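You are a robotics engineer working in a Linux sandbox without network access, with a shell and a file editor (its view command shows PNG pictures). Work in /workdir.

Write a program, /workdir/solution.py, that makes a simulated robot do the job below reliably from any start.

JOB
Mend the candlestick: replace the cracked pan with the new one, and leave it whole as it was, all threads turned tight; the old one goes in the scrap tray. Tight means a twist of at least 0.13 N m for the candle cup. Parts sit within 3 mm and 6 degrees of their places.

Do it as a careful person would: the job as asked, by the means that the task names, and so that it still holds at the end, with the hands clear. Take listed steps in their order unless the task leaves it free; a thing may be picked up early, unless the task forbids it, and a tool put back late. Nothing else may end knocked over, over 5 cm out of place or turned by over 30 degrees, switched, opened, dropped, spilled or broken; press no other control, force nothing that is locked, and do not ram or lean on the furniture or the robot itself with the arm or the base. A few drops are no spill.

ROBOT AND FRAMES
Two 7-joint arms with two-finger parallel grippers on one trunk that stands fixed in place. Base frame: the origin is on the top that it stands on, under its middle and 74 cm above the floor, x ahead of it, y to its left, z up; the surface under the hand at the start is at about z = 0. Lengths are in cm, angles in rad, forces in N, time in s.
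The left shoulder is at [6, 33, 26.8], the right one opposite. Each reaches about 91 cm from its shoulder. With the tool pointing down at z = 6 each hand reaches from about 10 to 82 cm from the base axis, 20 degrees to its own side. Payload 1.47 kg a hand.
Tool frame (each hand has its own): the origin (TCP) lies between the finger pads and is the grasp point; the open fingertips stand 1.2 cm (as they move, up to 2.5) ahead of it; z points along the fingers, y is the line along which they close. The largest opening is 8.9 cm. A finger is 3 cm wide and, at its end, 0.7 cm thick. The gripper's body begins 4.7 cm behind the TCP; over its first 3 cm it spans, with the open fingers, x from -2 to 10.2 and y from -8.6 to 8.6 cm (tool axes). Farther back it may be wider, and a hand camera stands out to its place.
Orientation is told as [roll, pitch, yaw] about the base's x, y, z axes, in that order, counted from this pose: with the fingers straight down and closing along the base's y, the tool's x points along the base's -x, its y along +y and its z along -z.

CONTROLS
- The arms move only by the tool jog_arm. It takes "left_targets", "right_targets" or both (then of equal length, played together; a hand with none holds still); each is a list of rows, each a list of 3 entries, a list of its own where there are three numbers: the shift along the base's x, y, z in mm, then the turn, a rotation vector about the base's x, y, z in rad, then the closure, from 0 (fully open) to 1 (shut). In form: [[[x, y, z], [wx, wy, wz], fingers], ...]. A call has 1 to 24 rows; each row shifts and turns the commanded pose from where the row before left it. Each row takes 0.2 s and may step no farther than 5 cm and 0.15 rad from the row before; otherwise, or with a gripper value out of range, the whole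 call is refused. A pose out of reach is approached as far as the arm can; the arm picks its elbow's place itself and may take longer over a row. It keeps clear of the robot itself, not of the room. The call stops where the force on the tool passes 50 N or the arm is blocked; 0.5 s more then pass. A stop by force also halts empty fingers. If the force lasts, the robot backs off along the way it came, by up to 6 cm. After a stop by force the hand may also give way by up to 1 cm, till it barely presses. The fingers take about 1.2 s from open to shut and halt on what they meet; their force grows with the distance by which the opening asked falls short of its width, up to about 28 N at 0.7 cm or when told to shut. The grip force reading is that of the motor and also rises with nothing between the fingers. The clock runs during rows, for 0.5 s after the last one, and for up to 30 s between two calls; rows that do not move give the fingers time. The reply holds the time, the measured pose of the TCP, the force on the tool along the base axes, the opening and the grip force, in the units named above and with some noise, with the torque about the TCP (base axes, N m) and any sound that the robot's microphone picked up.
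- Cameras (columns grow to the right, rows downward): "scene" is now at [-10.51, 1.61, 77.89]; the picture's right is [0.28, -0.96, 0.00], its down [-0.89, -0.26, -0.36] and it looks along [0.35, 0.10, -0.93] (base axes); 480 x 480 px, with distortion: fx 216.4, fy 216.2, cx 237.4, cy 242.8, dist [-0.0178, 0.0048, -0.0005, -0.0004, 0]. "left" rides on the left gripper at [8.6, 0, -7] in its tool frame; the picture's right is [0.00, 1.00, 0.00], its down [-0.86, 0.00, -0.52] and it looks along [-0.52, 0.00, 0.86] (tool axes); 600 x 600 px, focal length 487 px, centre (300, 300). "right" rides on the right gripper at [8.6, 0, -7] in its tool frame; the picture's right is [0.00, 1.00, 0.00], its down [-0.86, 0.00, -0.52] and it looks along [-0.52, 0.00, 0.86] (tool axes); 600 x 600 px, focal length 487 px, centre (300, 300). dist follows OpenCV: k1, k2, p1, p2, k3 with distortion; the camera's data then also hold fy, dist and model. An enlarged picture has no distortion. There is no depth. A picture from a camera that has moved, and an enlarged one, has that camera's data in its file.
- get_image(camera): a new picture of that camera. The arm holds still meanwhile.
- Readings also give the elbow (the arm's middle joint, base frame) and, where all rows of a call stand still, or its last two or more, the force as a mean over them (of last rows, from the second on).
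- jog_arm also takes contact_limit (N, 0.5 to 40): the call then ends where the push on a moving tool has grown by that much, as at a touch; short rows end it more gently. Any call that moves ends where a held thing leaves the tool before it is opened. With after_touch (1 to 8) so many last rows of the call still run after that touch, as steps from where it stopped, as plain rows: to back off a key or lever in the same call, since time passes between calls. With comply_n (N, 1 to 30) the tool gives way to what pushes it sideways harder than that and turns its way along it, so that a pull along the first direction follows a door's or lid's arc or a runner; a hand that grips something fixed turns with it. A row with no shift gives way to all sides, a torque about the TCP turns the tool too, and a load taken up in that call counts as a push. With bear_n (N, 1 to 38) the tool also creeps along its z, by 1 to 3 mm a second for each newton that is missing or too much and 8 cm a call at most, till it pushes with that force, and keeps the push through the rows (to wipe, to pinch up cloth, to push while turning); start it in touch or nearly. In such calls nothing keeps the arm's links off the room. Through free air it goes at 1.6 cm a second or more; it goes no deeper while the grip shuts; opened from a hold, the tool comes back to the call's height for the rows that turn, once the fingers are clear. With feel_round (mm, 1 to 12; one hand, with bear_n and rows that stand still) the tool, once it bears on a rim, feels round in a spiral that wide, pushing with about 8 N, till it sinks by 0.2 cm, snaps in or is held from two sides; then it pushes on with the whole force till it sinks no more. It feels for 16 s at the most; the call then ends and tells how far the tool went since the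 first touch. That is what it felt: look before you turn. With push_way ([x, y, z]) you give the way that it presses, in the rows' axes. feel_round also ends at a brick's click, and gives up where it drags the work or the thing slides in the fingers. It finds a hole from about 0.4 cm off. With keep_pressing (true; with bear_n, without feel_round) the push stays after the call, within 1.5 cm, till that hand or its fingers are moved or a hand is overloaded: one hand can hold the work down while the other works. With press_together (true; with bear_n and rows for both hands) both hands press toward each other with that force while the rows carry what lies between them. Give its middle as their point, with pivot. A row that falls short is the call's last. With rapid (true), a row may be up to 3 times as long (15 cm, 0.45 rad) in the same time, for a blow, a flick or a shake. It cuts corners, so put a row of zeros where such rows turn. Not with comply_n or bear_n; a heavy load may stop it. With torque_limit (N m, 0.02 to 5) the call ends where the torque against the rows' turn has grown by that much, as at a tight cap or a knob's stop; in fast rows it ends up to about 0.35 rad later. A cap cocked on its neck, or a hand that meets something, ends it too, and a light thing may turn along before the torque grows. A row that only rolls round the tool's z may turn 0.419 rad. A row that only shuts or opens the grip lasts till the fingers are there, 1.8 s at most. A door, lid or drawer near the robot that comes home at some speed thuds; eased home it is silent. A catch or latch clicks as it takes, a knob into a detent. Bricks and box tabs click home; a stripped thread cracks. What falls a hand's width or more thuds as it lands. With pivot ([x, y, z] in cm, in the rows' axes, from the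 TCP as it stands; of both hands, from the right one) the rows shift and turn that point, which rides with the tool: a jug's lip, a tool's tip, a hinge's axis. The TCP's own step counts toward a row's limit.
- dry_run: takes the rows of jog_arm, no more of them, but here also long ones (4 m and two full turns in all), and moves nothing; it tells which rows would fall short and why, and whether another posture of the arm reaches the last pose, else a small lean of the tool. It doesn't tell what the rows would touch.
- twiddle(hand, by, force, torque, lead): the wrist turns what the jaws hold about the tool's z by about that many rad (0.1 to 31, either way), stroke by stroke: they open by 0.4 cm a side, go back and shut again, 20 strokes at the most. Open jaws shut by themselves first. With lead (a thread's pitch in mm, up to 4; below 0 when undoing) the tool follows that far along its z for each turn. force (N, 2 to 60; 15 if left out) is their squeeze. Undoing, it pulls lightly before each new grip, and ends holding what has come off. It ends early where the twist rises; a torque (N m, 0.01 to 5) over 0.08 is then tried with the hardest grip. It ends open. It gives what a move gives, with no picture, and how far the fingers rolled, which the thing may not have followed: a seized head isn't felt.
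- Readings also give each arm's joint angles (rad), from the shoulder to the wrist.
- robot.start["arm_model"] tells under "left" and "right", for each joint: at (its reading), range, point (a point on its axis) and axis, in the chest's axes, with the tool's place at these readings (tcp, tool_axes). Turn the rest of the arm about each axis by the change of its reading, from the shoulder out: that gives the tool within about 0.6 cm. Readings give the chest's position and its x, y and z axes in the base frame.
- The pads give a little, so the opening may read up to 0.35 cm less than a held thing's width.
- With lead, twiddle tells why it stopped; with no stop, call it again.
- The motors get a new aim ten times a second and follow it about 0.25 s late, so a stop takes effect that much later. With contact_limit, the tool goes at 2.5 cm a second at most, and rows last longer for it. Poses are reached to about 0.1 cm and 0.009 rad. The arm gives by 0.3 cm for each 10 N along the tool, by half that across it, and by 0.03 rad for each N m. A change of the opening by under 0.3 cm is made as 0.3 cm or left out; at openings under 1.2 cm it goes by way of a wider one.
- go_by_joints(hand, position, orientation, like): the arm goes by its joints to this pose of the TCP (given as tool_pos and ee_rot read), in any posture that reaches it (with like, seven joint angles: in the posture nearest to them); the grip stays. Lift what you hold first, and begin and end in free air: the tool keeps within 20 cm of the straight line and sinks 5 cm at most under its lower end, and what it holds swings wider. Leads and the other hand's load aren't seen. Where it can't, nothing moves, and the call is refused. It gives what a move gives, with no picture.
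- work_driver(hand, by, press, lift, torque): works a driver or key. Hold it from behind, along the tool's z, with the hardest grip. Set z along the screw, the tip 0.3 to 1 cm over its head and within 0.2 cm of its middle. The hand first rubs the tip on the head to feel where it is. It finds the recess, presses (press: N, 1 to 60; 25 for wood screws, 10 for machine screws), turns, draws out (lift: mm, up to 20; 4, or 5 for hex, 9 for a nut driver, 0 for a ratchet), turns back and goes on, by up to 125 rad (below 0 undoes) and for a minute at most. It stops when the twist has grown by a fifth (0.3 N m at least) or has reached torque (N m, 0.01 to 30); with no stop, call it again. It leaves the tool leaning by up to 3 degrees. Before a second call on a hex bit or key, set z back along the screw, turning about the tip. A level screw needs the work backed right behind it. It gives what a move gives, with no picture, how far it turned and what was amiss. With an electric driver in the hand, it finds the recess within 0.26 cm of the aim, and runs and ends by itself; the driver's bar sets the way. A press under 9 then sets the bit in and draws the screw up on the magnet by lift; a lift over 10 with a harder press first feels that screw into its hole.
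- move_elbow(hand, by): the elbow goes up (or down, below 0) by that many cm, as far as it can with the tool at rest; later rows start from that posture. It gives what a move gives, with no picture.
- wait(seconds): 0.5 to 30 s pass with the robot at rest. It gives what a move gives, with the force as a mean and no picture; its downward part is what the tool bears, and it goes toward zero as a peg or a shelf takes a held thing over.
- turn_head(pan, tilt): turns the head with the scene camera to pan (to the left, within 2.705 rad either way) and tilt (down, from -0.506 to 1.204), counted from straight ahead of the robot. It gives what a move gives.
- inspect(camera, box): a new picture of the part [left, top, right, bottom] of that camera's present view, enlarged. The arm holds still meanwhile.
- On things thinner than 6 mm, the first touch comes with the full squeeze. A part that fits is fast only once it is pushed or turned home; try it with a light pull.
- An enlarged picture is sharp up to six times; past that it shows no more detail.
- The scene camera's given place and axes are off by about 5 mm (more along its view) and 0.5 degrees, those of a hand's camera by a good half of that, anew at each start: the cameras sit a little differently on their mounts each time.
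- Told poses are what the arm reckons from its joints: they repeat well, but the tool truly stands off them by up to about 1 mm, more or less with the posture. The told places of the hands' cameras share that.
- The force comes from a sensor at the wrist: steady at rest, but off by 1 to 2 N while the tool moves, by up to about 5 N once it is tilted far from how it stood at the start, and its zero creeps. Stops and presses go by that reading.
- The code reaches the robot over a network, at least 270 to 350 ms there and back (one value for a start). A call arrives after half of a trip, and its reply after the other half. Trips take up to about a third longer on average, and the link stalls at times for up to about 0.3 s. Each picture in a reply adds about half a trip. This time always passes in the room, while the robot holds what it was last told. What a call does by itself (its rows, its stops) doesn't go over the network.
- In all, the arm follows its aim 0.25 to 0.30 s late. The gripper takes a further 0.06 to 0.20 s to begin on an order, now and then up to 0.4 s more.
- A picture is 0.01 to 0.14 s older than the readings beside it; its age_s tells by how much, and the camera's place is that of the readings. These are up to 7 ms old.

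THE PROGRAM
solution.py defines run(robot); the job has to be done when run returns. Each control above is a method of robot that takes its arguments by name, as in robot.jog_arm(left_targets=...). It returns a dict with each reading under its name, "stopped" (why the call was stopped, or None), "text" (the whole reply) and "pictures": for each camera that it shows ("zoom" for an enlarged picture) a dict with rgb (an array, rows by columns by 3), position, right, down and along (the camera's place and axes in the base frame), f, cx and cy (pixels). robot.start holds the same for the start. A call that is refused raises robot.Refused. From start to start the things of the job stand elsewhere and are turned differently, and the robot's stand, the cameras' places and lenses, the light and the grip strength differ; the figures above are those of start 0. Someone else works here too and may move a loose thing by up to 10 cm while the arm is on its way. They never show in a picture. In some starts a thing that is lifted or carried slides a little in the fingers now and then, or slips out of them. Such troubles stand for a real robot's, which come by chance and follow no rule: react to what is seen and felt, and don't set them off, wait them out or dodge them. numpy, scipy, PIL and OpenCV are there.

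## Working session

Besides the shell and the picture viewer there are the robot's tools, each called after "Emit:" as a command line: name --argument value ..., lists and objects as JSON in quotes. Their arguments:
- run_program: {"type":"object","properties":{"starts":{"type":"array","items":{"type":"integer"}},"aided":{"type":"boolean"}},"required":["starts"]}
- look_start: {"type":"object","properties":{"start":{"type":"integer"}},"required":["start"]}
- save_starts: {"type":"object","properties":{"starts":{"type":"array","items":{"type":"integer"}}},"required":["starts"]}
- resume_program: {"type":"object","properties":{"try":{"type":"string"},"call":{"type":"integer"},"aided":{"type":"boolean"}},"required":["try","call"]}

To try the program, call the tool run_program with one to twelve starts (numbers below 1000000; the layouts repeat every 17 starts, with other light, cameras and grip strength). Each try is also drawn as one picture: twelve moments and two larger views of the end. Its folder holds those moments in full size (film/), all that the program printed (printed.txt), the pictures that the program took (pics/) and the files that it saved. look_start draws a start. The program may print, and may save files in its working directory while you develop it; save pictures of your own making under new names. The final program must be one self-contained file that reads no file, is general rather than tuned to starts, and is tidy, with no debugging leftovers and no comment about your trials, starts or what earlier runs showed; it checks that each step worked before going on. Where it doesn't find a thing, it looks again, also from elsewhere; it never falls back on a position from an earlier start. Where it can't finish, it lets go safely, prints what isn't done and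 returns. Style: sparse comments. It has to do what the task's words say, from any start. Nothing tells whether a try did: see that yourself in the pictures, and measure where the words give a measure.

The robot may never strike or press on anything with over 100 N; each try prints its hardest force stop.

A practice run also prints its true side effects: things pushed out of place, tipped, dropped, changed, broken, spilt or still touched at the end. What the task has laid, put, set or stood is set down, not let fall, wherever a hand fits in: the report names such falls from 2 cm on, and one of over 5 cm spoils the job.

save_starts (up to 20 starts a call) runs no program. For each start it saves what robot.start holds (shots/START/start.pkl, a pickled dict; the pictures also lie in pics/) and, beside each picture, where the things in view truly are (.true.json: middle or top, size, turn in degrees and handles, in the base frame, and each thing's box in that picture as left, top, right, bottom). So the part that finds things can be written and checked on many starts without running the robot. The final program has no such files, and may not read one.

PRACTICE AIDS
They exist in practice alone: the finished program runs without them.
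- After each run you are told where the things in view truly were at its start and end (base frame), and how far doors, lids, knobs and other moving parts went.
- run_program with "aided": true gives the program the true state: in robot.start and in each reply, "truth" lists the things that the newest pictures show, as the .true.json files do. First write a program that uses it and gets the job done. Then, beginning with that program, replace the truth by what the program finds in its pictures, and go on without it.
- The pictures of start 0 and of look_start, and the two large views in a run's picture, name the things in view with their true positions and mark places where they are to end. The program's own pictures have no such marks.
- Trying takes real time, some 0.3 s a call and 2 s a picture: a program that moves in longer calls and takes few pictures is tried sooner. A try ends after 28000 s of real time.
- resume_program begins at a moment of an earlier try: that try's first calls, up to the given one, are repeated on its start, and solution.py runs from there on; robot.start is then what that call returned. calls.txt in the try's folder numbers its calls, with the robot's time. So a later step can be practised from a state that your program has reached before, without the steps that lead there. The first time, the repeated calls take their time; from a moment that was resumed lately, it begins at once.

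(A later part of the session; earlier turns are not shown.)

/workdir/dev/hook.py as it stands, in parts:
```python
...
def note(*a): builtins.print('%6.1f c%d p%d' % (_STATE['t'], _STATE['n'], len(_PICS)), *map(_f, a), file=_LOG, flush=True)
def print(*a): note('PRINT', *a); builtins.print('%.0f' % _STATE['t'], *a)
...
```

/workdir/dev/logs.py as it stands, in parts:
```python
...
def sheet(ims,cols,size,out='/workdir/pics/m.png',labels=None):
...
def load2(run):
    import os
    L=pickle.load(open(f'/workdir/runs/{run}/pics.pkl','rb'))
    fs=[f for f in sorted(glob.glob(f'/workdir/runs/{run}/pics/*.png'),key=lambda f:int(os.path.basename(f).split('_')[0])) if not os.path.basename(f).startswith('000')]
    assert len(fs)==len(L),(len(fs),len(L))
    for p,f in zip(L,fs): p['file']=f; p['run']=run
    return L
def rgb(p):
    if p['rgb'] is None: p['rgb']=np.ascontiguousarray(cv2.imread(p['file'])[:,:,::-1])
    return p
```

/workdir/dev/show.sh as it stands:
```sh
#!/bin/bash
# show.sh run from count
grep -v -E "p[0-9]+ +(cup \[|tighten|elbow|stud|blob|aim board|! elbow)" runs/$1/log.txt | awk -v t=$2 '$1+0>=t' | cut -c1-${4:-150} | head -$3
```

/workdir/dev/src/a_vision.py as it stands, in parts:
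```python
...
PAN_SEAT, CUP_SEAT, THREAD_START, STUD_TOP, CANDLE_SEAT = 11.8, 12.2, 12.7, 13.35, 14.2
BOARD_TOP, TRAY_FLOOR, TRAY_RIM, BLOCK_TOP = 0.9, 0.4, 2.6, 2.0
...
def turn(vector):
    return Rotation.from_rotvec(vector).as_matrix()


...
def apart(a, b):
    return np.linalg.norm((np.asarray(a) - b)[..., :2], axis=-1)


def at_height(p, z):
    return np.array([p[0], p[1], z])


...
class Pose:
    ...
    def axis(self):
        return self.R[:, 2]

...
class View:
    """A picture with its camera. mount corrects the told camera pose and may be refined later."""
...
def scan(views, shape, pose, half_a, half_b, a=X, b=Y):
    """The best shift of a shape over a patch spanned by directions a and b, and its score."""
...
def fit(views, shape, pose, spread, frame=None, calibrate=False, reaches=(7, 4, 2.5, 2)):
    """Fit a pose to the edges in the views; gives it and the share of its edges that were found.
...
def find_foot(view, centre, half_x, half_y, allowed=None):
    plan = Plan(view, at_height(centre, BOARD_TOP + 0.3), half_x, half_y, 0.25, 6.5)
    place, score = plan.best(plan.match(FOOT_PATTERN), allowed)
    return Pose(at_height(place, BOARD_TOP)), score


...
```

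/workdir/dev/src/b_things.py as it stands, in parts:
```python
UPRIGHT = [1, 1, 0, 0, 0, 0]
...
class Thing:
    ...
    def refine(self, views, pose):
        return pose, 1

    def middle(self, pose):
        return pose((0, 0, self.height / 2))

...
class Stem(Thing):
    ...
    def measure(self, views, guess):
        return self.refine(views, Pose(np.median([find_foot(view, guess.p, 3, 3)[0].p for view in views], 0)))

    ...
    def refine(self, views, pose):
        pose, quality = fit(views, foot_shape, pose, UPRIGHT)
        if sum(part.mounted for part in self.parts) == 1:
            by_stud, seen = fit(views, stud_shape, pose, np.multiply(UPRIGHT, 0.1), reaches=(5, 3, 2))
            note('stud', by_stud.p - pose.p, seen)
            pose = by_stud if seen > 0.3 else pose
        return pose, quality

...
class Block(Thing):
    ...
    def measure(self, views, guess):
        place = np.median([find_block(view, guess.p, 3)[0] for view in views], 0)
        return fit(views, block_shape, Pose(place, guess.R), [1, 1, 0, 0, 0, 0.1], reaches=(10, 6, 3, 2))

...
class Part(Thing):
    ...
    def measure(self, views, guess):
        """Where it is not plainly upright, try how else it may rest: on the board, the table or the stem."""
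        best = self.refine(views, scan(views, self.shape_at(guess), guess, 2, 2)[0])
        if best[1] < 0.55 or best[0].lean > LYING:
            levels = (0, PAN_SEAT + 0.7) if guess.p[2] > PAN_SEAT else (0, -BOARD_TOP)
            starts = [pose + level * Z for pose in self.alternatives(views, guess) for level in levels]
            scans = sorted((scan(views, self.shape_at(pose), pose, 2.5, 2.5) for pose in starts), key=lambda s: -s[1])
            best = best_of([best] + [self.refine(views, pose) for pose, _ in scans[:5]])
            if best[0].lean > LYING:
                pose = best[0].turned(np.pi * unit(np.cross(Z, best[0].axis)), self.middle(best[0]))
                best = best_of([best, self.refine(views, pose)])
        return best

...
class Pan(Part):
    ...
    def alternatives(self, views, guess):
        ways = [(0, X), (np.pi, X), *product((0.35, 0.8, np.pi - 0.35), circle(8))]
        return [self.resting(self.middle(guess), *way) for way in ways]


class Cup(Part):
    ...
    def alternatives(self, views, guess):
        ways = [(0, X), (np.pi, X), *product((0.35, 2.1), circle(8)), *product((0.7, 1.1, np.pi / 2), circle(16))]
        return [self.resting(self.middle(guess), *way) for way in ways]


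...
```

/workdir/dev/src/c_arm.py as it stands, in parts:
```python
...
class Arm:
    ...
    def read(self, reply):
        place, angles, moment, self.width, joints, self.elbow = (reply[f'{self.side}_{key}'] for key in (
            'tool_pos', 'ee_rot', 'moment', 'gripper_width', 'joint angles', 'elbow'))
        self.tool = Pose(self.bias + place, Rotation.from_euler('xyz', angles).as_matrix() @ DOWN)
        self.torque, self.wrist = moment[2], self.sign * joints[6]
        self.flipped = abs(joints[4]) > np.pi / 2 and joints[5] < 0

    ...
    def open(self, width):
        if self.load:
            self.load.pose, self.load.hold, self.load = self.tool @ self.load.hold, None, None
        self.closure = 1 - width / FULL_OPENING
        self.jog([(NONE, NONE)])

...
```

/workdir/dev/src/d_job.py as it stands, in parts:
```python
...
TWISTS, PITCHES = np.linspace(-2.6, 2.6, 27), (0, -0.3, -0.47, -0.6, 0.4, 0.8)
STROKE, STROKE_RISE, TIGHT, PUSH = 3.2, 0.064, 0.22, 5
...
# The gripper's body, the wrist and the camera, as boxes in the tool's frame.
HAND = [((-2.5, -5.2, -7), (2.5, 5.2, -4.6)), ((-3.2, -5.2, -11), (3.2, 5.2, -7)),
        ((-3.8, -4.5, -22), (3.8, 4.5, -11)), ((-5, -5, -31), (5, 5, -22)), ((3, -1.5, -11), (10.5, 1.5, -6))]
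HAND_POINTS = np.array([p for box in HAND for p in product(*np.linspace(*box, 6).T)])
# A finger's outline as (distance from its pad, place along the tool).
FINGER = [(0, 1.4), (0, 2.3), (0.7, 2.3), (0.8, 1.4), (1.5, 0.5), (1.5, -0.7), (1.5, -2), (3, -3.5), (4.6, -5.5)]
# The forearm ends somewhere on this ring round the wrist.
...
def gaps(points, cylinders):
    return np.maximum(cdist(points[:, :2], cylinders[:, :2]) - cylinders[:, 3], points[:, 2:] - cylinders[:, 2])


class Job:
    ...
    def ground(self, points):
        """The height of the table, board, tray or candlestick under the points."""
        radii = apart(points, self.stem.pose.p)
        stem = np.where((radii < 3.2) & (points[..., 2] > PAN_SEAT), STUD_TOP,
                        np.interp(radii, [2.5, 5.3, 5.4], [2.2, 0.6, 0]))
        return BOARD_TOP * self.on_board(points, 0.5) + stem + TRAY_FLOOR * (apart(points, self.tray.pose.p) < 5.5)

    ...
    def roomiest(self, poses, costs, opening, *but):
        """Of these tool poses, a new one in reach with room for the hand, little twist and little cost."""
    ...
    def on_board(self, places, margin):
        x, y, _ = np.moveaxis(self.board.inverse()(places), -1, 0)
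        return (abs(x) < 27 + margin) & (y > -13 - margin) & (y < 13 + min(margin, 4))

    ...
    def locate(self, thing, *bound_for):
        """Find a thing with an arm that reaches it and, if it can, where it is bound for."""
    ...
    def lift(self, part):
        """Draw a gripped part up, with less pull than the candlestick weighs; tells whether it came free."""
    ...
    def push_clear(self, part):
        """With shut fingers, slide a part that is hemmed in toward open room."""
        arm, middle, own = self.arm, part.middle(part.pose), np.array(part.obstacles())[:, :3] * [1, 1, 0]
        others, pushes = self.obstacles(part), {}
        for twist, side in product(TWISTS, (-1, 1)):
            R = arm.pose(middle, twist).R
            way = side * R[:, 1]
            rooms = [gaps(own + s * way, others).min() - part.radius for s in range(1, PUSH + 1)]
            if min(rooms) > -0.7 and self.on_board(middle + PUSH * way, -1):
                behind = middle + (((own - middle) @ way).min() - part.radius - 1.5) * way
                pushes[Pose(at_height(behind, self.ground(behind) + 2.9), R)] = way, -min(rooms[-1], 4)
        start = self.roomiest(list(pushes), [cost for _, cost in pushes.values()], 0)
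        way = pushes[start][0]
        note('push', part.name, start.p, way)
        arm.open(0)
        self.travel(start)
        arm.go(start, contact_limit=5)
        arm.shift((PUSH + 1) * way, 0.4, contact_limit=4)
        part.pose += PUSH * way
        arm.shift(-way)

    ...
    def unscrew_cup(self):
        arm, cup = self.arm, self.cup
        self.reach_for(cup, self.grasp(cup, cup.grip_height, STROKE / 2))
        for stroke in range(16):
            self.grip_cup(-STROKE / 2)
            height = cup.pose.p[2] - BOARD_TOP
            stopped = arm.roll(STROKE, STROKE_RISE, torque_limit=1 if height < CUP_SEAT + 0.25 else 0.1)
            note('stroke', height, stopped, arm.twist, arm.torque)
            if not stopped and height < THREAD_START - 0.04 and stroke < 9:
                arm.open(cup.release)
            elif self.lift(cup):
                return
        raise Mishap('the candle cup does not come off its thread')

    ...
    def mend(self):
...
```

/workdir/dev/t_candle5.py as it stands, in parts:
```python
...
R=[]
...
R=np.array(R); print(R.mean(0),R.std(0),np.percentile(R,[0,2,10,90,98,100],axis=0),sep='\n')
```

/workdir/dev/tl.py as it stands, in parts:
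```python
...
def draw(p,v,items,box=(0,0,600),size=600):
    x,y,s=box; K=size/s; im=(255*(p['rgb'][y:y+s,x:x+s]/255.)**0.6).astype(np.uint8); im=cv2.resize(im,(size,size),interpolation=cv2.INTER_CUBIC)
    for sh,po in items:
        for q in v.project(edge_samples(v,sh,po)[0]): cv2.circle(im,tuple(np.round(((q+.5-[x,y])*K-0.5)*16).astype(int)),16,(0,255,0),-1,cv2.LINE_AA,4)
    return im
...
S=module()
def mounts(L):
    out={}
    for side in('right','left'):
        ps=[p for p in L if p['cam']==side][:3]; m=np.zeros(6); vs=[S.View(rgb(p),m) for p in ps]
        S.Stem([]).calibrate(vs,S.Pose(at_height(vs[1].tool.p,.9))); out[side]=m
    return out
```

View /workdir/pics/m.png

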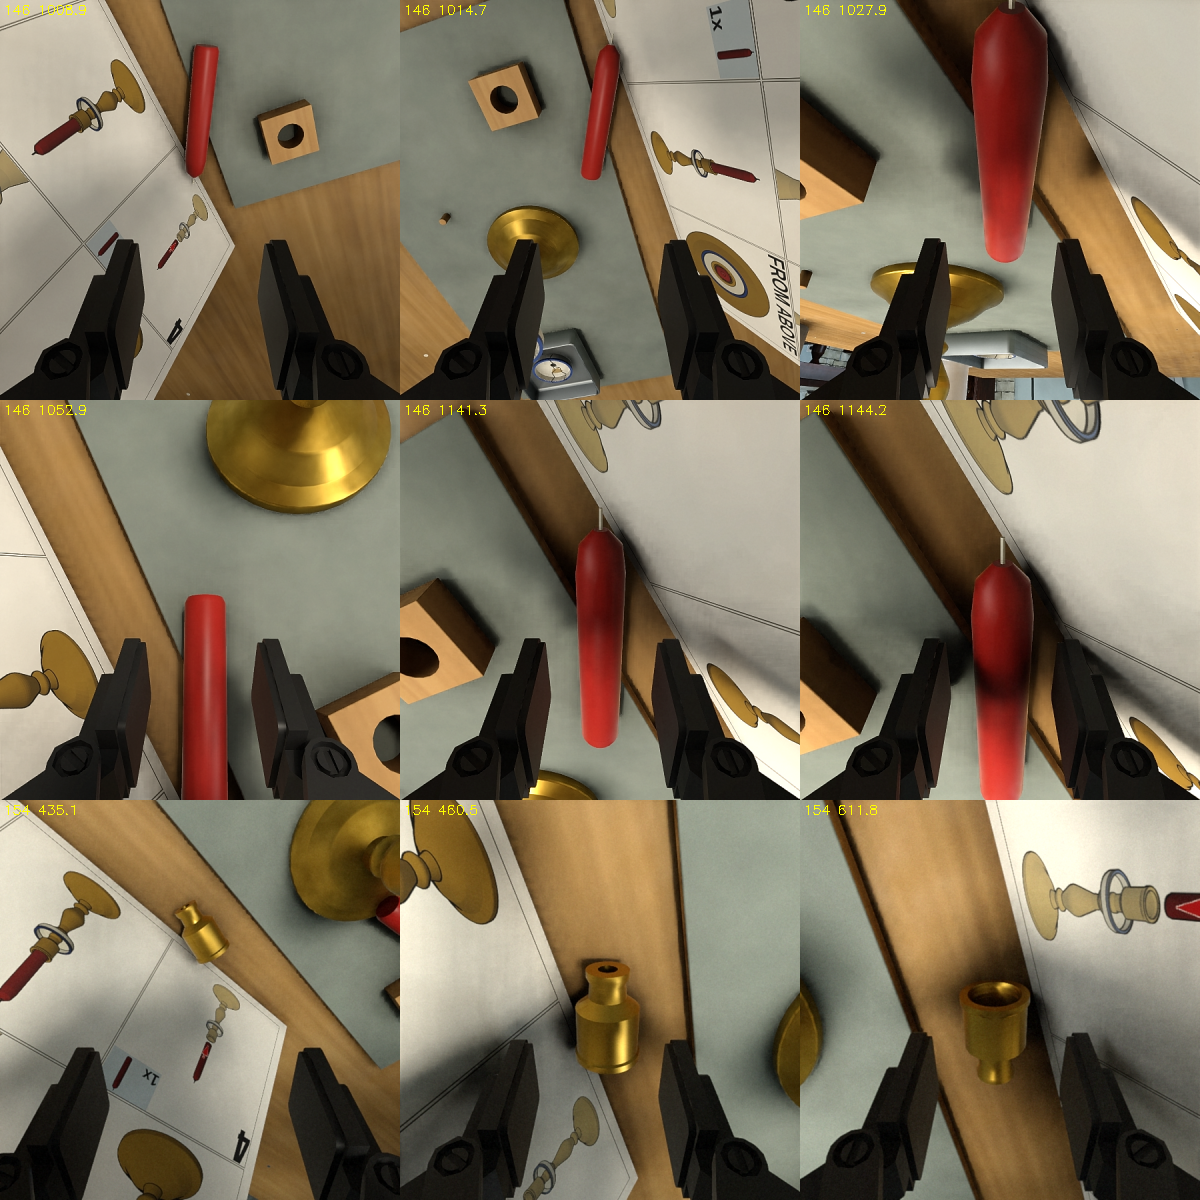

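```bash
cd /workdir && python - <<'EOF'
def sub(p,a,b):
    s=open(p).read(); assert s.count(a)==1,(p,a,s.count(a)); open(p,'w').write(s.replace(a,b))
B,C,D='dev/src/b_things.py','dev/src/c_arm.py','dev/src/d_job.py'
sub(D,"""            if not stopped and height < THREAD_START - 0.04 and stroke < 9:
                arm.open(cup.release)
            elif self.lift(cup):
                return
""","""            if not (stopped or height > THREAD_START - 0.04 or stroke > 8 or apart(cup.pose.p, self.stem.pose.p) > 0.6):
                arm.open(cup.release)
            elif self.lift(cup):
                return
""")
sub(D,"""                behind = middle + (((own - middle) @ way).min() - part.radius - 1.5) * way
""","""                in_line = own[abs((own - middle) @ R[:, 0]) < part.radius + 1.5]
                behind = middle + (((in_line - middle) @ way).min() - part.radius - 1.5) * way
""")
EOF
cat > dev/x_resume.py <<'EOF'
# Development only: takes the job up after a drop, from the true state.
def _cal(self, views, guess):
    views[0].mount[:] = 0
    pose = Pose(np.median([find_foot(view, guess.p, 3, 3)[0].p for view in views], 0))
    return fit(views, foot_shape, pose, UPRIGHT, calibrate=True, reaches=(12, 8, 4, 3, 2))
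Stem.calibrate = _cal
_survey, _persist = Job.survey, Job.persist
def survey(self):
    self.arm = min(self.arms, key=lambda a: a.width); self.arm.closure = 1
    _survey(self)
    T = _STATE['T']
    for part, name in zip(self.parts, ('cracked pan', 'new pan', 'candle cup', 'red candle')):
        c = np.array(T[name]['centre']); note('truth', name, c, T[name]['tilt'])
        part.pose = Pose(c - part.height / 2 * Z)
        if T[name]['tilt'] > 10: part.pose, part.lost = Pose(at_height(c, BOARD_TOP)), True
    self.tray.pose = Pose(at_height(T['scrap tray']['centre'], BOARD_TOP), turn(np.radians(T['scrap tray']['yaw']) * Z))
    self.locate(self.block); self.locate(self.tray)
    global SKIP
    if self.new_pan.mounted: SKIP = 'take_candle_out take_cup_off scrap_old_pan fit_new_pan' + ' screw_cup_on' * (self.cup.mounted and self.cup.pose.p[2] < 13.3)
    elif not self.old_pan.mounted: SKIP = 'take_candle_out take_cup_off'
    else: SKIP = 'take_candle_out' * (not self.candle.lost)
survey.__name__ = 'survey'
SKIP = ''
def persist(self, step):
    return True if step.__name__ in SKIP.split() else _persist(self, step)
Job.survey, Job.persist = survey, persist
def run(robot):
    robot.start['pictures'] = robot.get_image(camera='scene')['pictures']
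    Job(robot).mend()
EOF
python dev/build.py x_resume; grep -n "DROP" runs/027_start116/log.txt runs/027_start114/log.txt
```

```text
1467 lines
runs/027_start116/log.txt:23:  88.7 c54 p15 DROP candle [40.08 19.54 29.3 ]
runs/027_start116/log.txt:44: 232.7 c150 p45 DROP candle cup [36.6  -4.51 21.38]
runs/027_start116/log.txt:60: 313.3 c207 p68 DROP cracked pan [ 25.42 -17.03  19.68]
runs/027_start114/log.txt:26:  92.3 c58 p16 DROP candle [30.97  4.66 29.45]
runs/027_start114/log.txt:48: 227.3 c147 p44 DROP candle cup [ 37.34 -11.93  21.23]
runs/027_start114/log.txt:149: 728.2 c436 p123 DROP candle [35.08  8.23 29.02]
```

Emit:
resume_program --try "040_start146" --call 353 --aided true

```text
start 146: the program ran to its end; ended at 1197 s after 213 calls; force stops 0; side effects: cs cup is still touched; scrap tray is still touched; picture: runs/042_start146/film.png
truly, at the start (base frame, cm): candlestick stem middle [33.8, 6.1, 7.6], turned -47.0 degrees; new pan middle [18.7, 1.6, 1.5], turned -37.0 degrees; red candle middle [33.8, 6.1, 21.0], turned -47.0 degrees; candle cup middle [33.8, 6.1, 15.3], turned -47.0 degrees; cracked pan middle [33.8, 6.1, 13.4], turned -47.0 degrees; scrap tray top [27.1, -15.5, 1.3], turned -93.0 degrees; candlestick leaflet middle [58.7, 13.2, 13.3], turned -87.0 degrees; scrap tray middle [27.1, -15.5, 2.2], turned -93.0 degrees; candlestick project board middle [32.0, 2.3, 1.5], turned -93.0 degrees
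truly, at the end (base frame, cm): candlestick stem middle [33.8, 6.0, 7.6], turned -47.0 degrees; new pan middle [33.8, 6.0, 13.4], turned 68.0 degrees; red candle middle [41.3, 18.1, 1.8], turned 149.0 degrees; candle cup middle [24.3, -2.9, 40.5], turned 101.0 degrees; cracked pan middle [22.3, 1.1, 33.8], turned -62.0 degrees; scrap tray top [21.9, 3.6, 37.1], turned -145.0 degrees; scrap tray middle [21.1, 3.2, 37.2], turned -145.0 degrees; candlestick project board middle [32.0, 2.3, 1.5], turned -93.0 degrees
727 The hand met something on its way.
761 The hand met something on its way.
799 The hand met something on its way.
881 The hand met something on its way.
916 The hand met something on its way.
1032 The hand met something on its way.
1099 The hand met something on its way.
1113 The hand met something on its way.
1131 The hand met something on its way.
1145 The hand met something on its way.
1161 The hand met something on its way.
1175 The hand met something on its way.
1193 While clearing away: the hand met something on its way.
1197 Not done: screw cup on, put candle in.
```

Emit:
resume_program --try "040_start145" --call 518 --aided true

```text
start 145: the program ran to its end; ended at 964 s after 47 calls; force stops 0; side effects: none; picture: runs/043_start145/film.png
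truly, at the start (base frame, cm): candlestick stem middle [24.3, 2.3, 7.6], turned -81.0 degrees; new pan middle [20.3, 19.0, 1.6], turned 36.0 degrees; red candle middle [24.3, 2.3, 21.0], turned -81.0 degrees; candle cup middle [24.3, 2.3, 15.3], turned -81.0 degrees; cracked pan middle [24.3, 2.3, 13.4], turned -81.0 degrees; scrap tray top [21.3, -20.1, 1.3], turned -92.0 degrees; candlestick leaflet middle [52.2, -2.8, 13.3], turned -91.0 degrees; candlestick project board middle [26.0, -2.3, 1.5], turned -92.0 degrees
truly, at the end (base frame, cm): candlestick stem middle [24.5, 2.4, 7.6], turned 33.0 degrees; new pan middle [24.5, 2.3, 13.4], turned 126.0 degrees; red candle middle [28.9, -22.6, 3.7], turned -149.0 degrees; candle cup middle [24.5, 2.4, 15.3], turned 171.0 degrees; cracked pan middle [21.4, -20.3, 2.0], turned 165.0 degrees; scrap tray top [21.3, -20.2, 1.3], turned -92.0 degrees; scrap tray middle [21.3, -20.2, 2.2], turned -92.0 degrees; candlestick project board middle [26.0, -2.3, 1.5], turned -92.0 degrees; candlestick leaflet middle [52.2, -2.8, 13.3], turned -91.0 degrees
 "solution.py", line 1429, in run
    Job(robot).mend()
    ~~~~~~~~~~~~~~~^^
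  File "solution.py", line 1385, in mend
    while steps and self.persist(steps[0]):
                    ~~~~~~~~~~~~^^^^^^^^^^
  File "solution.py", line 1425, in persist
    return True if step.__name__ in SKIP.split() else _persist(self, step)
                                                      ~~~~~~~~^^^^^^^^^^^^
  File "solution.py", line 1375, in persist
    step()
    ~~~~^^
  File "solution.py", line 1419, in survey
    if self.new_pan.mounted: SKIP = 'take_candle_out take_cup_off scrap_old_pan fit_new_pan' + ' screw_cup_on' * (self.cup.mounted and self.cup.pose.p[2] < 13.3)
                                                                                               ~~~~~~~~~~~~~~~~^~~~~~~~~~~~~~~~~~~~~~~~~~~~~~~~~~~~~~~~~~~~~~~~~~
TypeError: can't multiply sequence by non-int of type 'numpy.bool'
```

Emit:
resume_program --try "040_start150" --call 154 --aided true

```text
start 150: the program ran to its end; ended at 1145 s after 470 calls; force stops 0; side effects: none; picture: runs/044_start150/film.png
truly, at the start (base frame, cm): candlestick stem middle [32.9, 4.4, 7.6], turned -67.0 degrees; new pan middle [24.2, 23.7, 1.6], turned -31.0 degrees; red candle middle [32.9, 4.4, 21.0], turned -67.0 degrees; candle cup middle [32.9, 4.4, 15.3], turned -67.0 degrees; cracked pan middle [32.9, 4.4, 13.4], turned -67.0 degrees; scrap tray top [25.4, -17.0, 1.3], turned -97.0 degrees; scrap tray middle [25.4, -17.0, 2.2], turned -97.0 degrees; candlestick project board middle [31.7, 0.3, 1.5], turned -97.0 degrees; candlestick leaflet middle [62.0, 2.4, 13.3], turned -90.0 degrees
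truly, at the end (base frame, cm): candlestick stem middle [32.9, 4.3, 7.6], turned -67.0 degrees; new pan middle [24.2, 23.7, 1.6], turned -31.0 degrees; red candle middle [40.0, 19.3, 6.8], turned -42.0 degrees; candle cup middle [31.5, 3.8, 14.9], turned 92.0 degrees; cracked pan middle [32.9, 4.3, 13.5], turned -66.0 degrees; scrap tray top [25.4, -17.0, 1.3], turned -97.0 degrees; scrap tray middle [25.4, -17.0, 2.2], turned -97.0 degrees
595 The candle cup is not to be seen.
879 The candle cup is not to be seen.
1142 The candle cup is not to be seen.
1145 Not done: take cup off, scrap old pan, fit new pan, screw cup on, put candle in.
```

```bash
cd /workdir && sed -i "s/' screw_cup_on' \* (self.cup.mounted and self.cup.pose.p\[2\] < 13.3)/' screw_cup_on' * bool(self.cup.mounted and self.cup.pose.p[2] < 13.3)/" dev/x_resume.py; dev/show.sh 042_start146 690 44 130 | grep -v holds; dev/show.sh 044_start150 300 12 130; cat dev/tl.py
```

```text
 696.1 c47 p17 examine candle cup [ 33.83 -13.36   2.35] 91.541 0.671 [-0.57 -2.26  1.45]
 696.1 c47 p17 room -0.272 2.324 [-0.58  0.14  0.  ] 3.791
 724.4 c53 p18 reach candle cup [0.   0.13 0.05] 0.620 [-0.04  0.01 -0.06]
 727.0 c54 p18 PRINT The hand met something on its way.
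 737.4 c61 p21 examine candle cup [ 33.81 -13.34   2.32] 90.899 0.638 [-0.02  0.02 -0.04]
 737.4 c61 p21 room -0.290 0.823 [-0. -0.  0.] 5.980
 758.2 c66 p22 reach candle cup [ 0.03 -0.01  0.15] 0.699 [-0.01 -0.03 -0.02]
 760.8 c67 p22 PRINT The hand met something on its way.
 770.8 c74 p25 examine candle cup [ 33.82 -13.34   2.33] 91.186 0.661 [ 0.   -0.    0.01]
 770.8 c74 p25 room -0.215 0.785 [-0.67  0.26  0.  ] 6.152
 795.7 c79 p26 reach candle cup [ 0.12 -0.    0.11] 0.725 [ 0.01 -0.    0.03]
 798.6 c80 p26 PRINT The hand met something on its way.
 809.4 c87 p29 examine candle cup [ 33.83 -13.34   2.33] 91.032 0.679 [0.01 0.   0.  ]
 809.4 c87 p29 room 0.087 0.330 [ 0. -0.  0.] -4.000
 809.4 c88 p29 push candle cup [ 30.51 -11.86   4.2 ] [ 0.99  0.17 -0.  ]
 850.6 c100 p32 examine candle cup [ 38.74 -14.39   2.38] 90.743 0.618 [-0.02 -1.9   0.05]
 850.6 c100 p32 room 1.347 0.943 [-0.73  0.26  0.  ] 3.473
 877.5 c106 p33 reach candle cup [0.07 0.03 0.04] 0.804 [-0.04 -0.06  0.01]
 880.7 c107 p33 PRINT The hand met something on its way.
 891.5 c114 p36 examine candle cup [ 38.76 -14.41   2.48] 90.587 0.633 [ 0.01 -0.01  0.1 ]
 891.5 c114 p36 room 1.633 2.185 [-0.57  0.18  0.  ] 3.457
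 913.1 c119 p37 reach candle cup [ 0.03  0.13 -0.03] 0.590 [0.   0.01 0.01]
 916.5 c120 p37 PRINT The hand met something on its way.
 927.1 c127 p40 examine candle cup [ 38.72 -14.37   2.41] 90.829 0.624 [-0.04  0.03 -0.07]
 927.1 c127 p40 room 2.008 0.939 [-0. -0.  0.] 5.821
 948.2 c132 p41 reach candle cup [ 0.08 -0.04  0.06] 0.605 [ 0.   -0.   -0.04]
 951.4 c134 p42 reach candle cup [ 0.15  0.07 -0.07] 0.489 [-0.03  0.04  0.07]
 966.6 c140 p43 room 2.006 1.811 [-0.02  0.01  0.  ] -3.745
 988.4 c145 p44 lowered candle cup True 0.588 [-0.17  0.12  0.59] -1.571
1000.6 c154 p47 examine candle cup [41.15 -5.55  2.34] 90.798 0.701 [-0.11 -0.15 -0.67]
1000.6 c154 p47 room 1.730 1.825 [ 0.64 -0.48  0.  ] 3.285
1028.3 c160 p48 reach candle cup [-0.06  0.06  0.05] 0.804 [-0.04 -0.05  0.02]
1031.5 c161 p48 PRINT The hand met something on its way.
1041.7 c168 p51 examine candle cup [41.15 -5.52  2.46] 90.107 0.713 [0.   0.02 0.12]
1041.7 c168 p51 room 1.502 1.324 [ 0.37 -0.23  0.  ] 3.856
 302.1 c35 p11 examine wooden block [40.11 20.62  0.9 ] 0.000 0.214 [0.38 0.65 0.  ]
 315.0 c47 p17 examine wooden block [39.94 19.34  0.9 ] 0.000 0.667 [-0.48 -1.03  0.  ]
 325.7 c54 p20 examine scrap tray [ 25.  -17.    0.9] 0.000 0.615 [-0.4  0.   0. ]
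 325.7 c54 p20 DONE survey
 325.7 c54 p20 DONE take_candle_out
 334.8 c60 p23 examine candle cup [32.61  3.63  1.46] 89.858 0.230 [ 1.11 -0.17  0.56]
 349.2 c66 p26 examine candlestick [32.68  4.29  0.9 ] 0.000 0.662 [ 0.02 -0.    0.  ]
 355.8 c72 p29 examine candle cup [33.05  2.43 14.4 ] 79.064 0.351 [ 0.37 -1.85  1.3 ]
 377.2 c84 p35 examine candle cup [36.57  7.28  2.79] 113.659 0.185 [-2.43  1.23  1.89]
 392.5 c90 p38 examine candle cup [22.58 10.16  1.52] 93.198 0.104 [-2.17  0.36  0.62]
 409.0 c97 p41 examine candle cup [31.24  0.03  1.32] 87.586 0.187 [3.74 0.98 0.42]
 438.9 c112 p45 examine candle cup [36.64  1.87  1.81] 100.870 0.186 [-2.11 -4.63  0.91]
import sys,time; sys.path[:0]=['dev','dev/src']
from logs import *
from a_vision import *
DOWN=np.diag([-1.,1,-1])
def tool(p): s=p['cam']; return Pose(p['last'][s+'_tool_pos'],Rotation.from_euler('xyz',p['last'][s+'_ee_rot']).as_matrix()@DOWN)
def calib(L,tag='calib'):
    m=np.zeros(6); ps=[p for p in L if p['tag'] in('calib','ringA') and p['cam']=='left'][:4]; vs=[View(p,m) for p in ps]
    c=np.array(ps[0]['T']['candlestick stem']['centre'])
    f=Pose(np.mean([find_foot(v,c,3,3)[0].p for v in vs],0))
    f,q=fit(vs,stem_shape(),f,[1,1,0,0,0,0],calibrate=True,reaches=(12,8,4))
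    f,q=fit(vs,stem_shape(True,False,True),f,[1,1,0,0,0,0],calibrate=True,reaches=(12,8,4,3,2))
    return m,f,q,vs
def draw(p,v,items,box=(0,0,600),size=600):
    x,y,s=box; K=size/s; im=(255*(p['rgb'][y:y+s,x:x+s]/255.)**0.6).astype(np.uint8); im=cv2.resize(im,(size,size),interpolation=cv2.INTER_CUBIC)
    for sh,po in items:
        for q in v.project(edge_samples(v,sh,po)[0]): cv2.circle(im,tuple(np.round(((q+.5-[x,y])*K-0.5)*16).astype(int)),16,(0,255,0),-1,cv2.LINE_AA,4)
    return im
import types
def module():
    m=types.ModuleType('sol'); m.note=lambda *a:None
    exec(compile(''.join(open(f).read() for f in sorted(glob.glob('/workdir/dev/src/*.py'))),'sol','exec'),m.__dict__); return m
S=module()
def mounts(L):
    out={}
    for side in('right','left'):
        ps=[p for p in L if p['cam']==side][:3]; m=np.zeros(6); vs=[S.View(rgb(p),m) for p in ps]
        S.Stem([]).calibrate(vs,S.Pose(at_height(vs[1].tool.p,.9))); out[side]=m
    return out
```

```bash
cd /workdir && cat > solution.py <<'EOF'
def run(robot):
    print(robot.start['text'][:900])
    robot.get_image(camera='left'); robot.get_image(camera='right')
EOF
```

```text
(no output)
```

Emit:
resume_program --try "040_start146" --call 330

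```text
start 146: the program ran to its end; ended at 573 s after 2 calls; force stops 0; side effects: cs pan is still touched; picture: runs/045_start146/film.png
truly, at the start (base frame, cm): candlestick stem middle [33.8, 6.1, 7.6], turned -47.0 degrees; new pan middle [18.7, 1.6, 1.5], turned -37.0 degrees; red candle middle [33.8, 6.1, 21.0], turned -47.0 degrees; candle cup middle [33.8, 6.1, 15.3], turned -47.0 degrees; cracked pan middle [33.8, 6.1, 13.4], turned -47.0 degrees; scrap tray top [27.1, -15.5, 1.3], turned -93.0 degrees; candlestick leaflet middle [58.7, 13.2, 13.3], turned -87.0 degrees; scrap tray middle [27.1, -15.5, 2.2], turned -93.0 degrees; candlestick project board middle [32.0, 2.3, 1.5], turned -93.0 degrees
truly, at the end (base frame, cm): candlestick stem middle [33.8, 6.0, 7.6], turned -47.0 degrees; new pan middle [33.8, 5.9, 13.8], turned 66.0 degrees; red candle middle [41.3, 18.1, 1.8], turned 149.0 degrees; candle cup middle [32.0, -2.9, 2.3], turned -33.0 degrees; cracked pan middle [27.1, -15.3, 2.0], turned -35.0 degrees; scrap tray top [27.1, -15.5, 1.3], turned -93.0 degrees; candlestick project board middle [32.0, 2.3, 1.4], turned -93.0 degrees; scrap tray middle [27.1, -15.5, 2.2], turned -93.0 degrees; candlestick leaflet middle [58.7, 13.2, 13.3], turned -87.0 degrees
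time_s: 572.0
left_tool_pos: [32.41, -2.32, 5.37]
left_ee_rot: [0.0, 0.002, 0.99]
left_force: [0.5, -0.1, 0.5]
left_moment: [0.05, 0.06, -0.02]
left_gripper_width: 4.81
left_grip_force: 0.1
left_joint angles: [0.447, 0.234, 0.473, 2.349, -0.187, 0.592, -1.086]
left_elbow: [15.2, 25.91, 54.19]
right_tool_pos: [28.03, -53.89, 38.03]
right_ee_rot: [-0.002, -0.004, -3.108]
right_force: [-0.3, 0.0, 0.1]
right_moment: [0.01, -0.04, 0.0]
right_gripper_width: 8.87
right_grip_force: 0.1
right_joint angles: [0.024, -0.684, -0.494, 2.103, -0.305, 1.66, -0.433]
right_elbow: [-8.91, -35.78, 52.39]
left joints allow a turn about the tool's z of: [2.618, -4.363]
chest position: [0.0, 0.0, 26.8]
chest axes: [[1.0, 0.0, 0.0], [0.0, 1.0, 0.0], [0.0, 0.0, 1.0]]
head pan, tilt: [-0.183, 1.103]
stopped in row 2 (left hand): the force on the tool changed by as much as was asked; the commanded pose now lies on
```

```bash
cd /workdir && ls runs/045_start146/film runs/045_start146/pics; python -c "
from PIL import Image
print(Image.open('runs/045_start146/film.png').size)"
```

```text
runs/045_start146/film:
00_0s.png
01_26s.png
02_51s.png
03_82s.png
04_107s.png
05_139s.png
06_177s.png
07_222s.png
08_281s.png
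09_381s.png
10_477s.png
11_573s.png

runs/045_start146/pics:
377_left.json
377_left.png
378_right.json
378_right.png
(1280, 1000)
```

View /workdir/runs/045_start146/film.png

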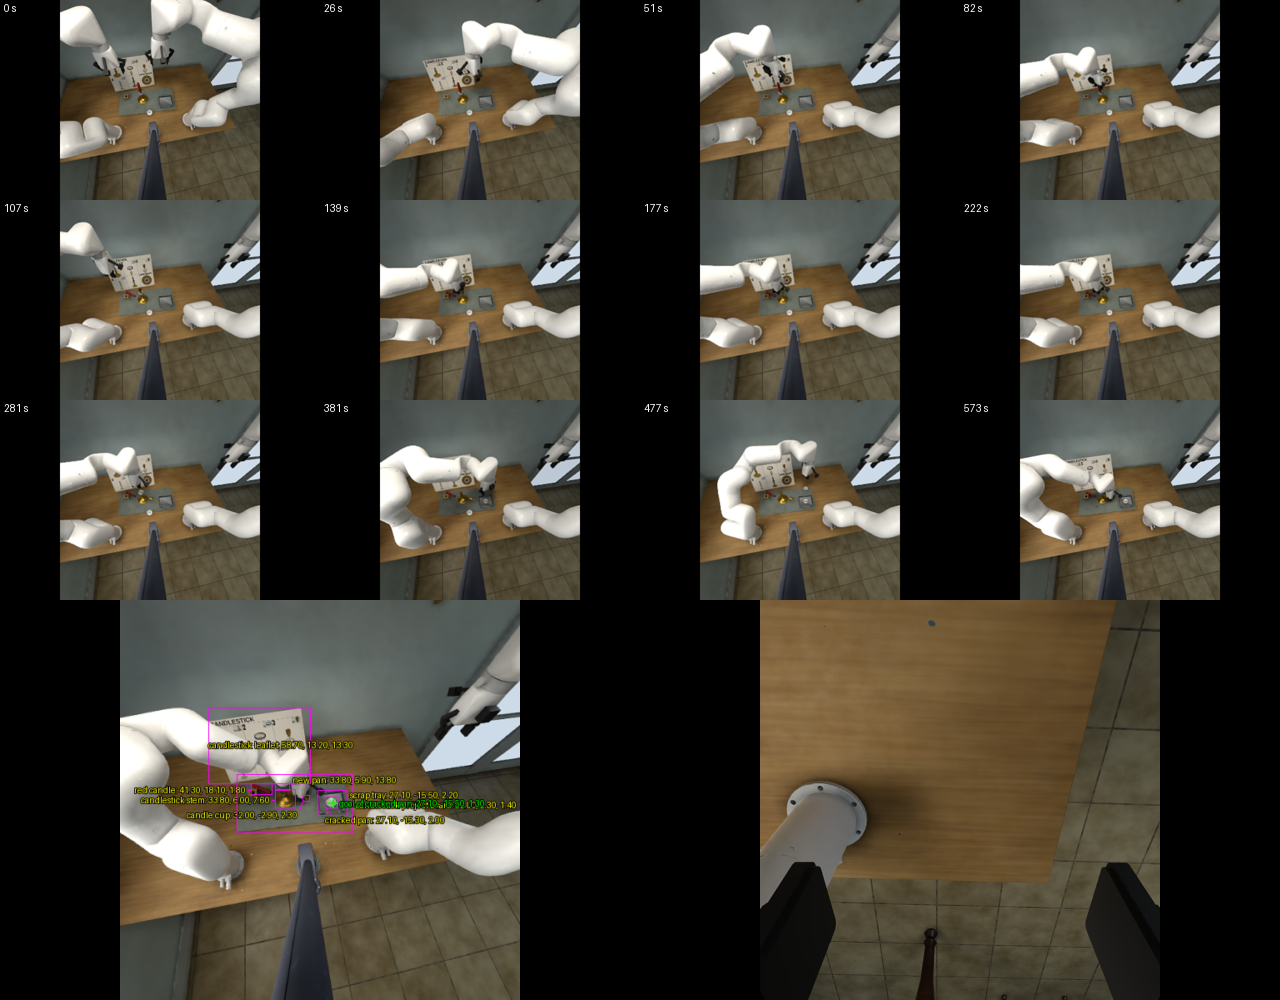

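```bash
cd /workdir && cat > dev/t_inpan.py <<'EOF'
import sys; sys.path.insert(0,'dev')
from tl import *
L0=load2('040_start150'); M=mounts(L0)
ps=[rgb(L0[i]) for i in (51,52,53)]; vs=[S.View(p,M[p['cam']]) for p in ps]
cup=S.Cup('c'); guess=S.Pose([32.69,4.29,13.1])
starts=[pose+l*Z for pose in cup.alternatives(vs,guess) for l in (0,12.5)]
sc=sorted(((*S.scan(vs,cup.shape,p,2.5,2.5),) for p in starts),key=lambda s:-s[1])
for p,s in sc[:25]:
    r,q=cup.refine(vs,p); print(cup.middle(p).round(1),p.axis.round(2),round(s,2),'->',cup.middle(r).round(1),r.axis.round(2),round(q,2))
pose,q=cup.measure(vs,guess); print(cup.middle(pose),pose.axis,q)
sheet([draw(p,v,[(cup.shape,pose)]) for p,v in zip(ps,vs)],3,500)
EOF
python dev/t_inpan.py
```

```text
[31.2  3.7 14.9] [-0.71  0.71  0.  ] 0.59 -> [31.3  3.8 14.8] [-0.76  0.64  0.14] 0.33
[31.4  3.9 14.9] [-0.92  0.38  0.  ] 0.55 -> [31.5  3.8 14.9] [-0.9   0.43  0.05] 0.22
[30.2  4.9 15.8] [ 0.61 -0.61 -0.5 ] 0.54 -> [30.1  4.8 15.7] [ 0.67 -0.55 -0.5 ] 0.36
[31.2  3.9 14.9] [ 0.92 -0.38 -0.  ] 0.41 -> [31.1  3.9 14.9] [ 0.93 -0.35  0.05] 0.18
[31.2  4.1 14.9] [ 0.71 -0.71  0.  ] 0.39 -> [31.2  4.  14.8] [ 0.76 -0.64 -0.08] 0.22
[31.6  3.5 15.8] [-0.61  0.61 -0.5 ] 0.38 -> [31.8  3.4 15.8] [-0.67  0.6  -0.43] 0.23
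[31.6  3.7 15.8] [-0.63  0.63  0.45] 0.37 -> [31.4  3.8 14.8] [-0.7   0.56  0.44] 0.66
[31.   3.9 14.9] [1. 0. 0.] 0.37 -> [31.1  3.9 15. ] [1.   0.05 0.07] 0.16
[31.6  3.7 15.8] [-0.82  0.34  0.45] 0.37 -> [31.5  3.6 15.3] [-0.75  0.4   0.53] 0.23
[32.9  3.9 14.9] [-1.  0.  0.] 0.37 -> [32.9  3.8 14.9] [-1.    0.09 -0.03] 0.19
[31.2  5.1 14.9] [-0.71 -0.71 -0.  ] 0.35 -> [31.3  5.1 15. ] [-0.7  -0.72 -0.04] 0.17
[31.4  3.7 15.8] [ 0.86  0.   -0.5 ] 0.34 -> [31.6  3.6 15.8] [ 0.9  -0.03 -0.43] 0.18
[31.2  3.7 14.9] [-0.38  0.92  0.  ] 0.34 -> [31.3  3.7 14.8] [-0.44  0.9  -0.03] 0.2
[31.   3.9 15.8] [ 0.82 -0.34  0.45] 0.33 -> [31.   4.  15.5] [ 0.81 -0.38  0.44] 0.12
[32.1  4.3 15.8] [-0.86  0.   -0.5 ] 0.32 -> [32.   4.3 16. ] [-0.85  0.   -0.53] 0.21
[31.2  3.9 14.9] [ 0.38 -0.92  0.  ] 0.31 -> [31.2  3.9 14.8] [ 0.36 -0.93  0.08] 0.17
[30.2  3.9 14.9] [0.71 0.71 0.  ] 0.31 -> [30.1  3.9 14.7] [0.7  0.71 0.01] 0.17
[30.8  6.   2.4] [-0.71  0.71  0.  ] 0.31 -> [30.8  6.2  1.6] [-0.72  0.69  0.01] 0.18
[31.2  4.1 15.8] [ 0.63 -0.63  0.45] 0.31 -> [31.2  4.  15.4] [ 0.71 -0.58  0.4 ] 0.14
[31.4  4.9 15.8] [-0.61 -0.61 -0.5 ] 0.31 -> [31.4  4.8 15.7] [-0.65 -0.61 -0.46] 0.15
[30.8  5.3 14.9] [-0.38 -0.92 -0.  ] 0.3 -> [31.1  5.2 14.9] [-0.44 -0.88  0.19] 0.15
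[31.9  4.9 14.9] [-0.92 -0.38  0.  ] 0.3 -> [31.8  5.  14.9] [-0.92 -0.39 -0.06] 0.13
[34.4  2.4  2.4] [ 0.71 -0.71  0.  ] 0.3 -> [34.4  2.3  1.7] [ 0.64 -0.71  0.29] 0.2
[30.4  4.5 15.6] [ 0.  0. -1.] 0.29 -> [30.5  4.5 15.6] [ 0.08 -0.02 -1.  ] 0.13
[30.2  3.7 15.8] [ 0.61  0.61 -0.5 ] 0.29 -> [30.2  3.6 15.7] [ 0.53  0.68 -0.51] 0.18
[30.1123625   4.84738407 15.70203692] [ 0.66989109 -0.5469645  -0.50207147] 0.3550389281017827
```

```bash
cd /workdir && python - <<'EOF'
def sub(p,a,b):
    s=open(p).read(); assert s.count(a)==1,(p,a,s.count(a)); open(p,'w').write(s.replace(a,b))
B,C,D='dev/src/b_things.py','dev/src/c_arm.py','dev/src/d_job.py'
sub(B,"levels = (0, PAN_SEAT + 0.7) if","levels = (0, PAN_SEAT + 0.2) if")
sub(B,"for pose, _ in scans[:5]])","for pose, _ in scans[:10]])")
sub(D,"""HAND = [((-2.5, -5.2, -7), (2.5, 5.2, -4.6)), ((-3.2, -5.2, -11), (3.2, 5.2, -7)),
        ((-3.8, -4.5, -22), (3.8, 4.5, -11)), ((-5, -5, -31), (5, 5, -22)), ((3, -1.5, -11), (10.5, 1.5, -6))]""",
"""HAND = [((-2.5, -5.2, -7.5), (2.5, 5.2, -4.6)), ((-4.6, -5.2, -11), (3.2, 5.2, -7.5)),
        ((-4.6, -4.5, -22), (3.8, 4.5, -11)), ((-5, -5, -31), (5, 5, -22)), ((3, -1.5, -11), (10.5, 1.5, -6))]""")
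sub(D,"""# A finger's outline as (distance from its pad, place along the tool).
FINGER = [(0, 1.4), (0, 2.3), (0.7, 2.3), (0.8, 1.4), (1.5, 0.5), (1.5, -0.7), (1.5, -2), (3, -3.5), (4.6, -5.5)]""",
"""# A finger's outline and the way that its tip shuts, as (distance from its pad, place along the tool).
FINGER = [(-0.9, 2.3), (-0.45, 2.3), (0, 2.3), (0.35, 2.3), (0.7, 2.3), (0, 1.4), (0.8, 1.4),
          (1.5, 0.5), (1.5, -0.7), (1.5, -2), (3, -3.5), (4.6, -5.5)]""")
s=open(D).read()
old=s[s.index("        for twist, side in product(TWISTS, (-1, 1)):"):s.index("        start = self.roomiest(list(pushes)")]
new='''        for twist, side in product(TWISTS, (-1, 1)):
            R = arm.pose(middle, twist).R
            way, in_line = side * R[:, 1], own[abs((own - middle) @ R[:, 0]) < part.radius + 1.5]
            behind = at_height(middle + (((in_line - middle) @ way).min() - part.radius - 1.5) * way, 0)
            rooms = [gaps(np.vstack([own, behind]) + s * way, others).min() - part.radius for s in range(1, PUSH + 1)]
            if min(rooms) > -0.7 and self.on_board(middle + PUSH * way, -1):
                pushes[Pose(behind + (self.ground(behind) + 2.9) * Z, R)] = way, -min(rooms[-1], 4)
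'''
open(D,'w').write(s.replace(old,new))
EOF
python dev/t_inpan.py | tail -1; python dev/build.py x_resume
```

```text
[31.3876362   3.79717012 14.83296328] [-0.69629304  0.5627638   0.44550298] 0.6631597092340432
1467 lines
```

Emit:
resume_program --try "040_start146" --call 353 --aided true

```text
start 146: the program ran to its end; ended at 1266 s after 286 calls; force stops 0; side effects: cs candle is still touched; picture: runs/046_start146/film.png
truly, at the start (base frame, cm): candlestick stem middle [33.8, 6.1, 7.6], turned -47.0 degrees; new pan middle [18.7, 1.6, 1.5], turned -37.0 degrees; red candle middle [33.8, 6.1, 21.0], turned -47.0 degrees; candle cup middle [33.8, 6.1, 15.3], turned -47.0 degrees; cracked pan middle [33.8, 6.1, 13.4], turned -47.0 degrees; scrap tray top [27.1, -15.5, 1.3], turned -93.0 degrees; candlestick leaflet middle [58.7, 13.2, 13.3], turned -87.0 degrees; scrap tray middle [27.1, -15.5, 2.2], turned -93.0 degrees; candlestick project board middle [32.0, 2.3, 1.5], turned -93.0 degrees
truly, at the end (base frame, cm): candlestick stem middle [33.7, 6.0, 7.6], turned -47.0 degrees; new pan middle [33.7, 5.9, 13.4], turned 67.0 degrees; red candle middle [41.3, 18.1, 30.1], turned 151.0 degrees; candle cup middle [33.7, 6.0, 15.3], turned -177.0 degrees; cracked pan middle [25.9, -17.8, 2.0], turned -43.0 degrees; scrap tray top [25.9, -18.0, 1.3], turned -101.0 degrees; candlestick leaflet middle [58.7, 13.2, 13.3], turned -87.0 degrees; candlestick project board middle [32.0, 2.3, 1.5], turned -93.0 degrees
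726 The hand met something on its way.
762 The hand met something on its way.
800 The hand met something on its way.
1264 The left hand has no way there.
1264 The left hand has no way there.
1264 The left hand has no way there.
1264 The left hand has no way there.
1264 The left hand has no way there.
1264 The left hand has no way there.
1264 The left hand has no way there.
1264 The left hand has no way there.
1264 The left hand has no way there.
1264 The left hand has no way there.
1264 The left hand has no way there.
1264 The left hand has no way there.
1264 While clearing away: the left hand has no way there.
1266 Not done: put candle in.
```

Emit:
resume_program --try "040_start145" --call 518 --aided true

```text
start 145: the program ran to its end; ended at 1099 s after 130 calls; force stops 0; side effects: none; picture: runs/047_start145/film.png
truly, at the start (base frame, cm): candlestick stem middle [24.3, 2.3, 7.6], turned -81.0 degrees; new pan middle [20.3, 19.0, 1.6], turned 36.0 degrees; red candle middle [24.3, 2.3, 21.0], turned -81.0 degrees; candle cup middle [24.3, 2.3, 15.3], turned -81.0 degrees; cracked pan middle [24.3, 2.3, 13.4], turned -81.0 degrees; scrap tray top [21.3, -20.1, 1.3], turned -92.0 degrees; candlestick leaflet middle [52.2, -2.8, 13.3], turned -91.0 degrees; candlestick project board middle [26.0, -2.3, 1.5], turned -92.0 degrees
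truly, at the end (base frame, cm): candlestick stem middle [24.5, 2.4, 7.6], turned 33.0 degrees; new pan middle [24.5, 2.3, 13.4], turned 126.0 degrees; red candle middle [24.5, 2.4, 21.0], turned -75.0 degrees; candle cup middle [24.5, 2.4, 15.3], turned 171.0 degrees; cracked pan middle [21.4, -20.3, 2.0], turned 165.0 degrees; scrap tray top [21.3, -20.2, 1.3], turned -92.0 degrees; candlestick project board middle [26.0, -2.3, 1.5], turned -92.0 degrees; candlestick leaflet middle [52.2, -2.8, 13.3], turned -91.0 degrees
1099 The candlestick is mended.
```

Emit:
resume_program --try "040_start150" --call 154 --aided true

```text
start 150: the program ran to its end; ended at 821 s after 336 calls; force stops 0; side effects: none; picture: runs/048_start150/film.png
truly, at the start (base frame, cm): candlestick stem middle [32.9, 4.4, 7.6], turned -67.0 degrees; new pan middle [24.2, 23.7, 1.6], turned -31.0 degrees; red candle middle [32.9, 4.4, 21.0], turned -67.0 degrees; candle cup middle [32.9, 4.4, 15.3], turned -67.0 degrees; cracked pan middle [32.9, 4.4, 13.4], turned -67.0 degrees; scrap tray top [25.4, -17.0, 1.3], turned -97.0 degrees; scrap tray middle [25.4, -17.0, 2.2], turned -97.0 degrees; candlestick project board middle [31.7, 0.3, 1.5], turned -97.0 degrees; candlestick leaflet middle [62.0, 2.4, 13.3], turned -90.0 degrees
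truly, at the end (base frame, cm): candlestick stem middle [32.9, 4.3, 7.6], turned -69.0 degrees; new pan middle [32.8, 4.2, 13.4], turned 40.0 degrees; red candle middle [32.9, 4.2, 21.0], turned -67.0 degrees; candle cup middle [32.9, 4.3, 15.3], turned 136.0 degrees; cracked pan middle [25.0, -16.8, 2.0], turned -116.0 degrees; scrap tray top [25.4, -17.0, 1.3], turned -97.0 degrees; candlestick project board middle [31.7, 0.3, 1.5], turned -97.0 degrees; candlestick leaflet middle [62.0, 2.4, 13.3], turned -90.0 degrees
821 The candlestick is mended.
```

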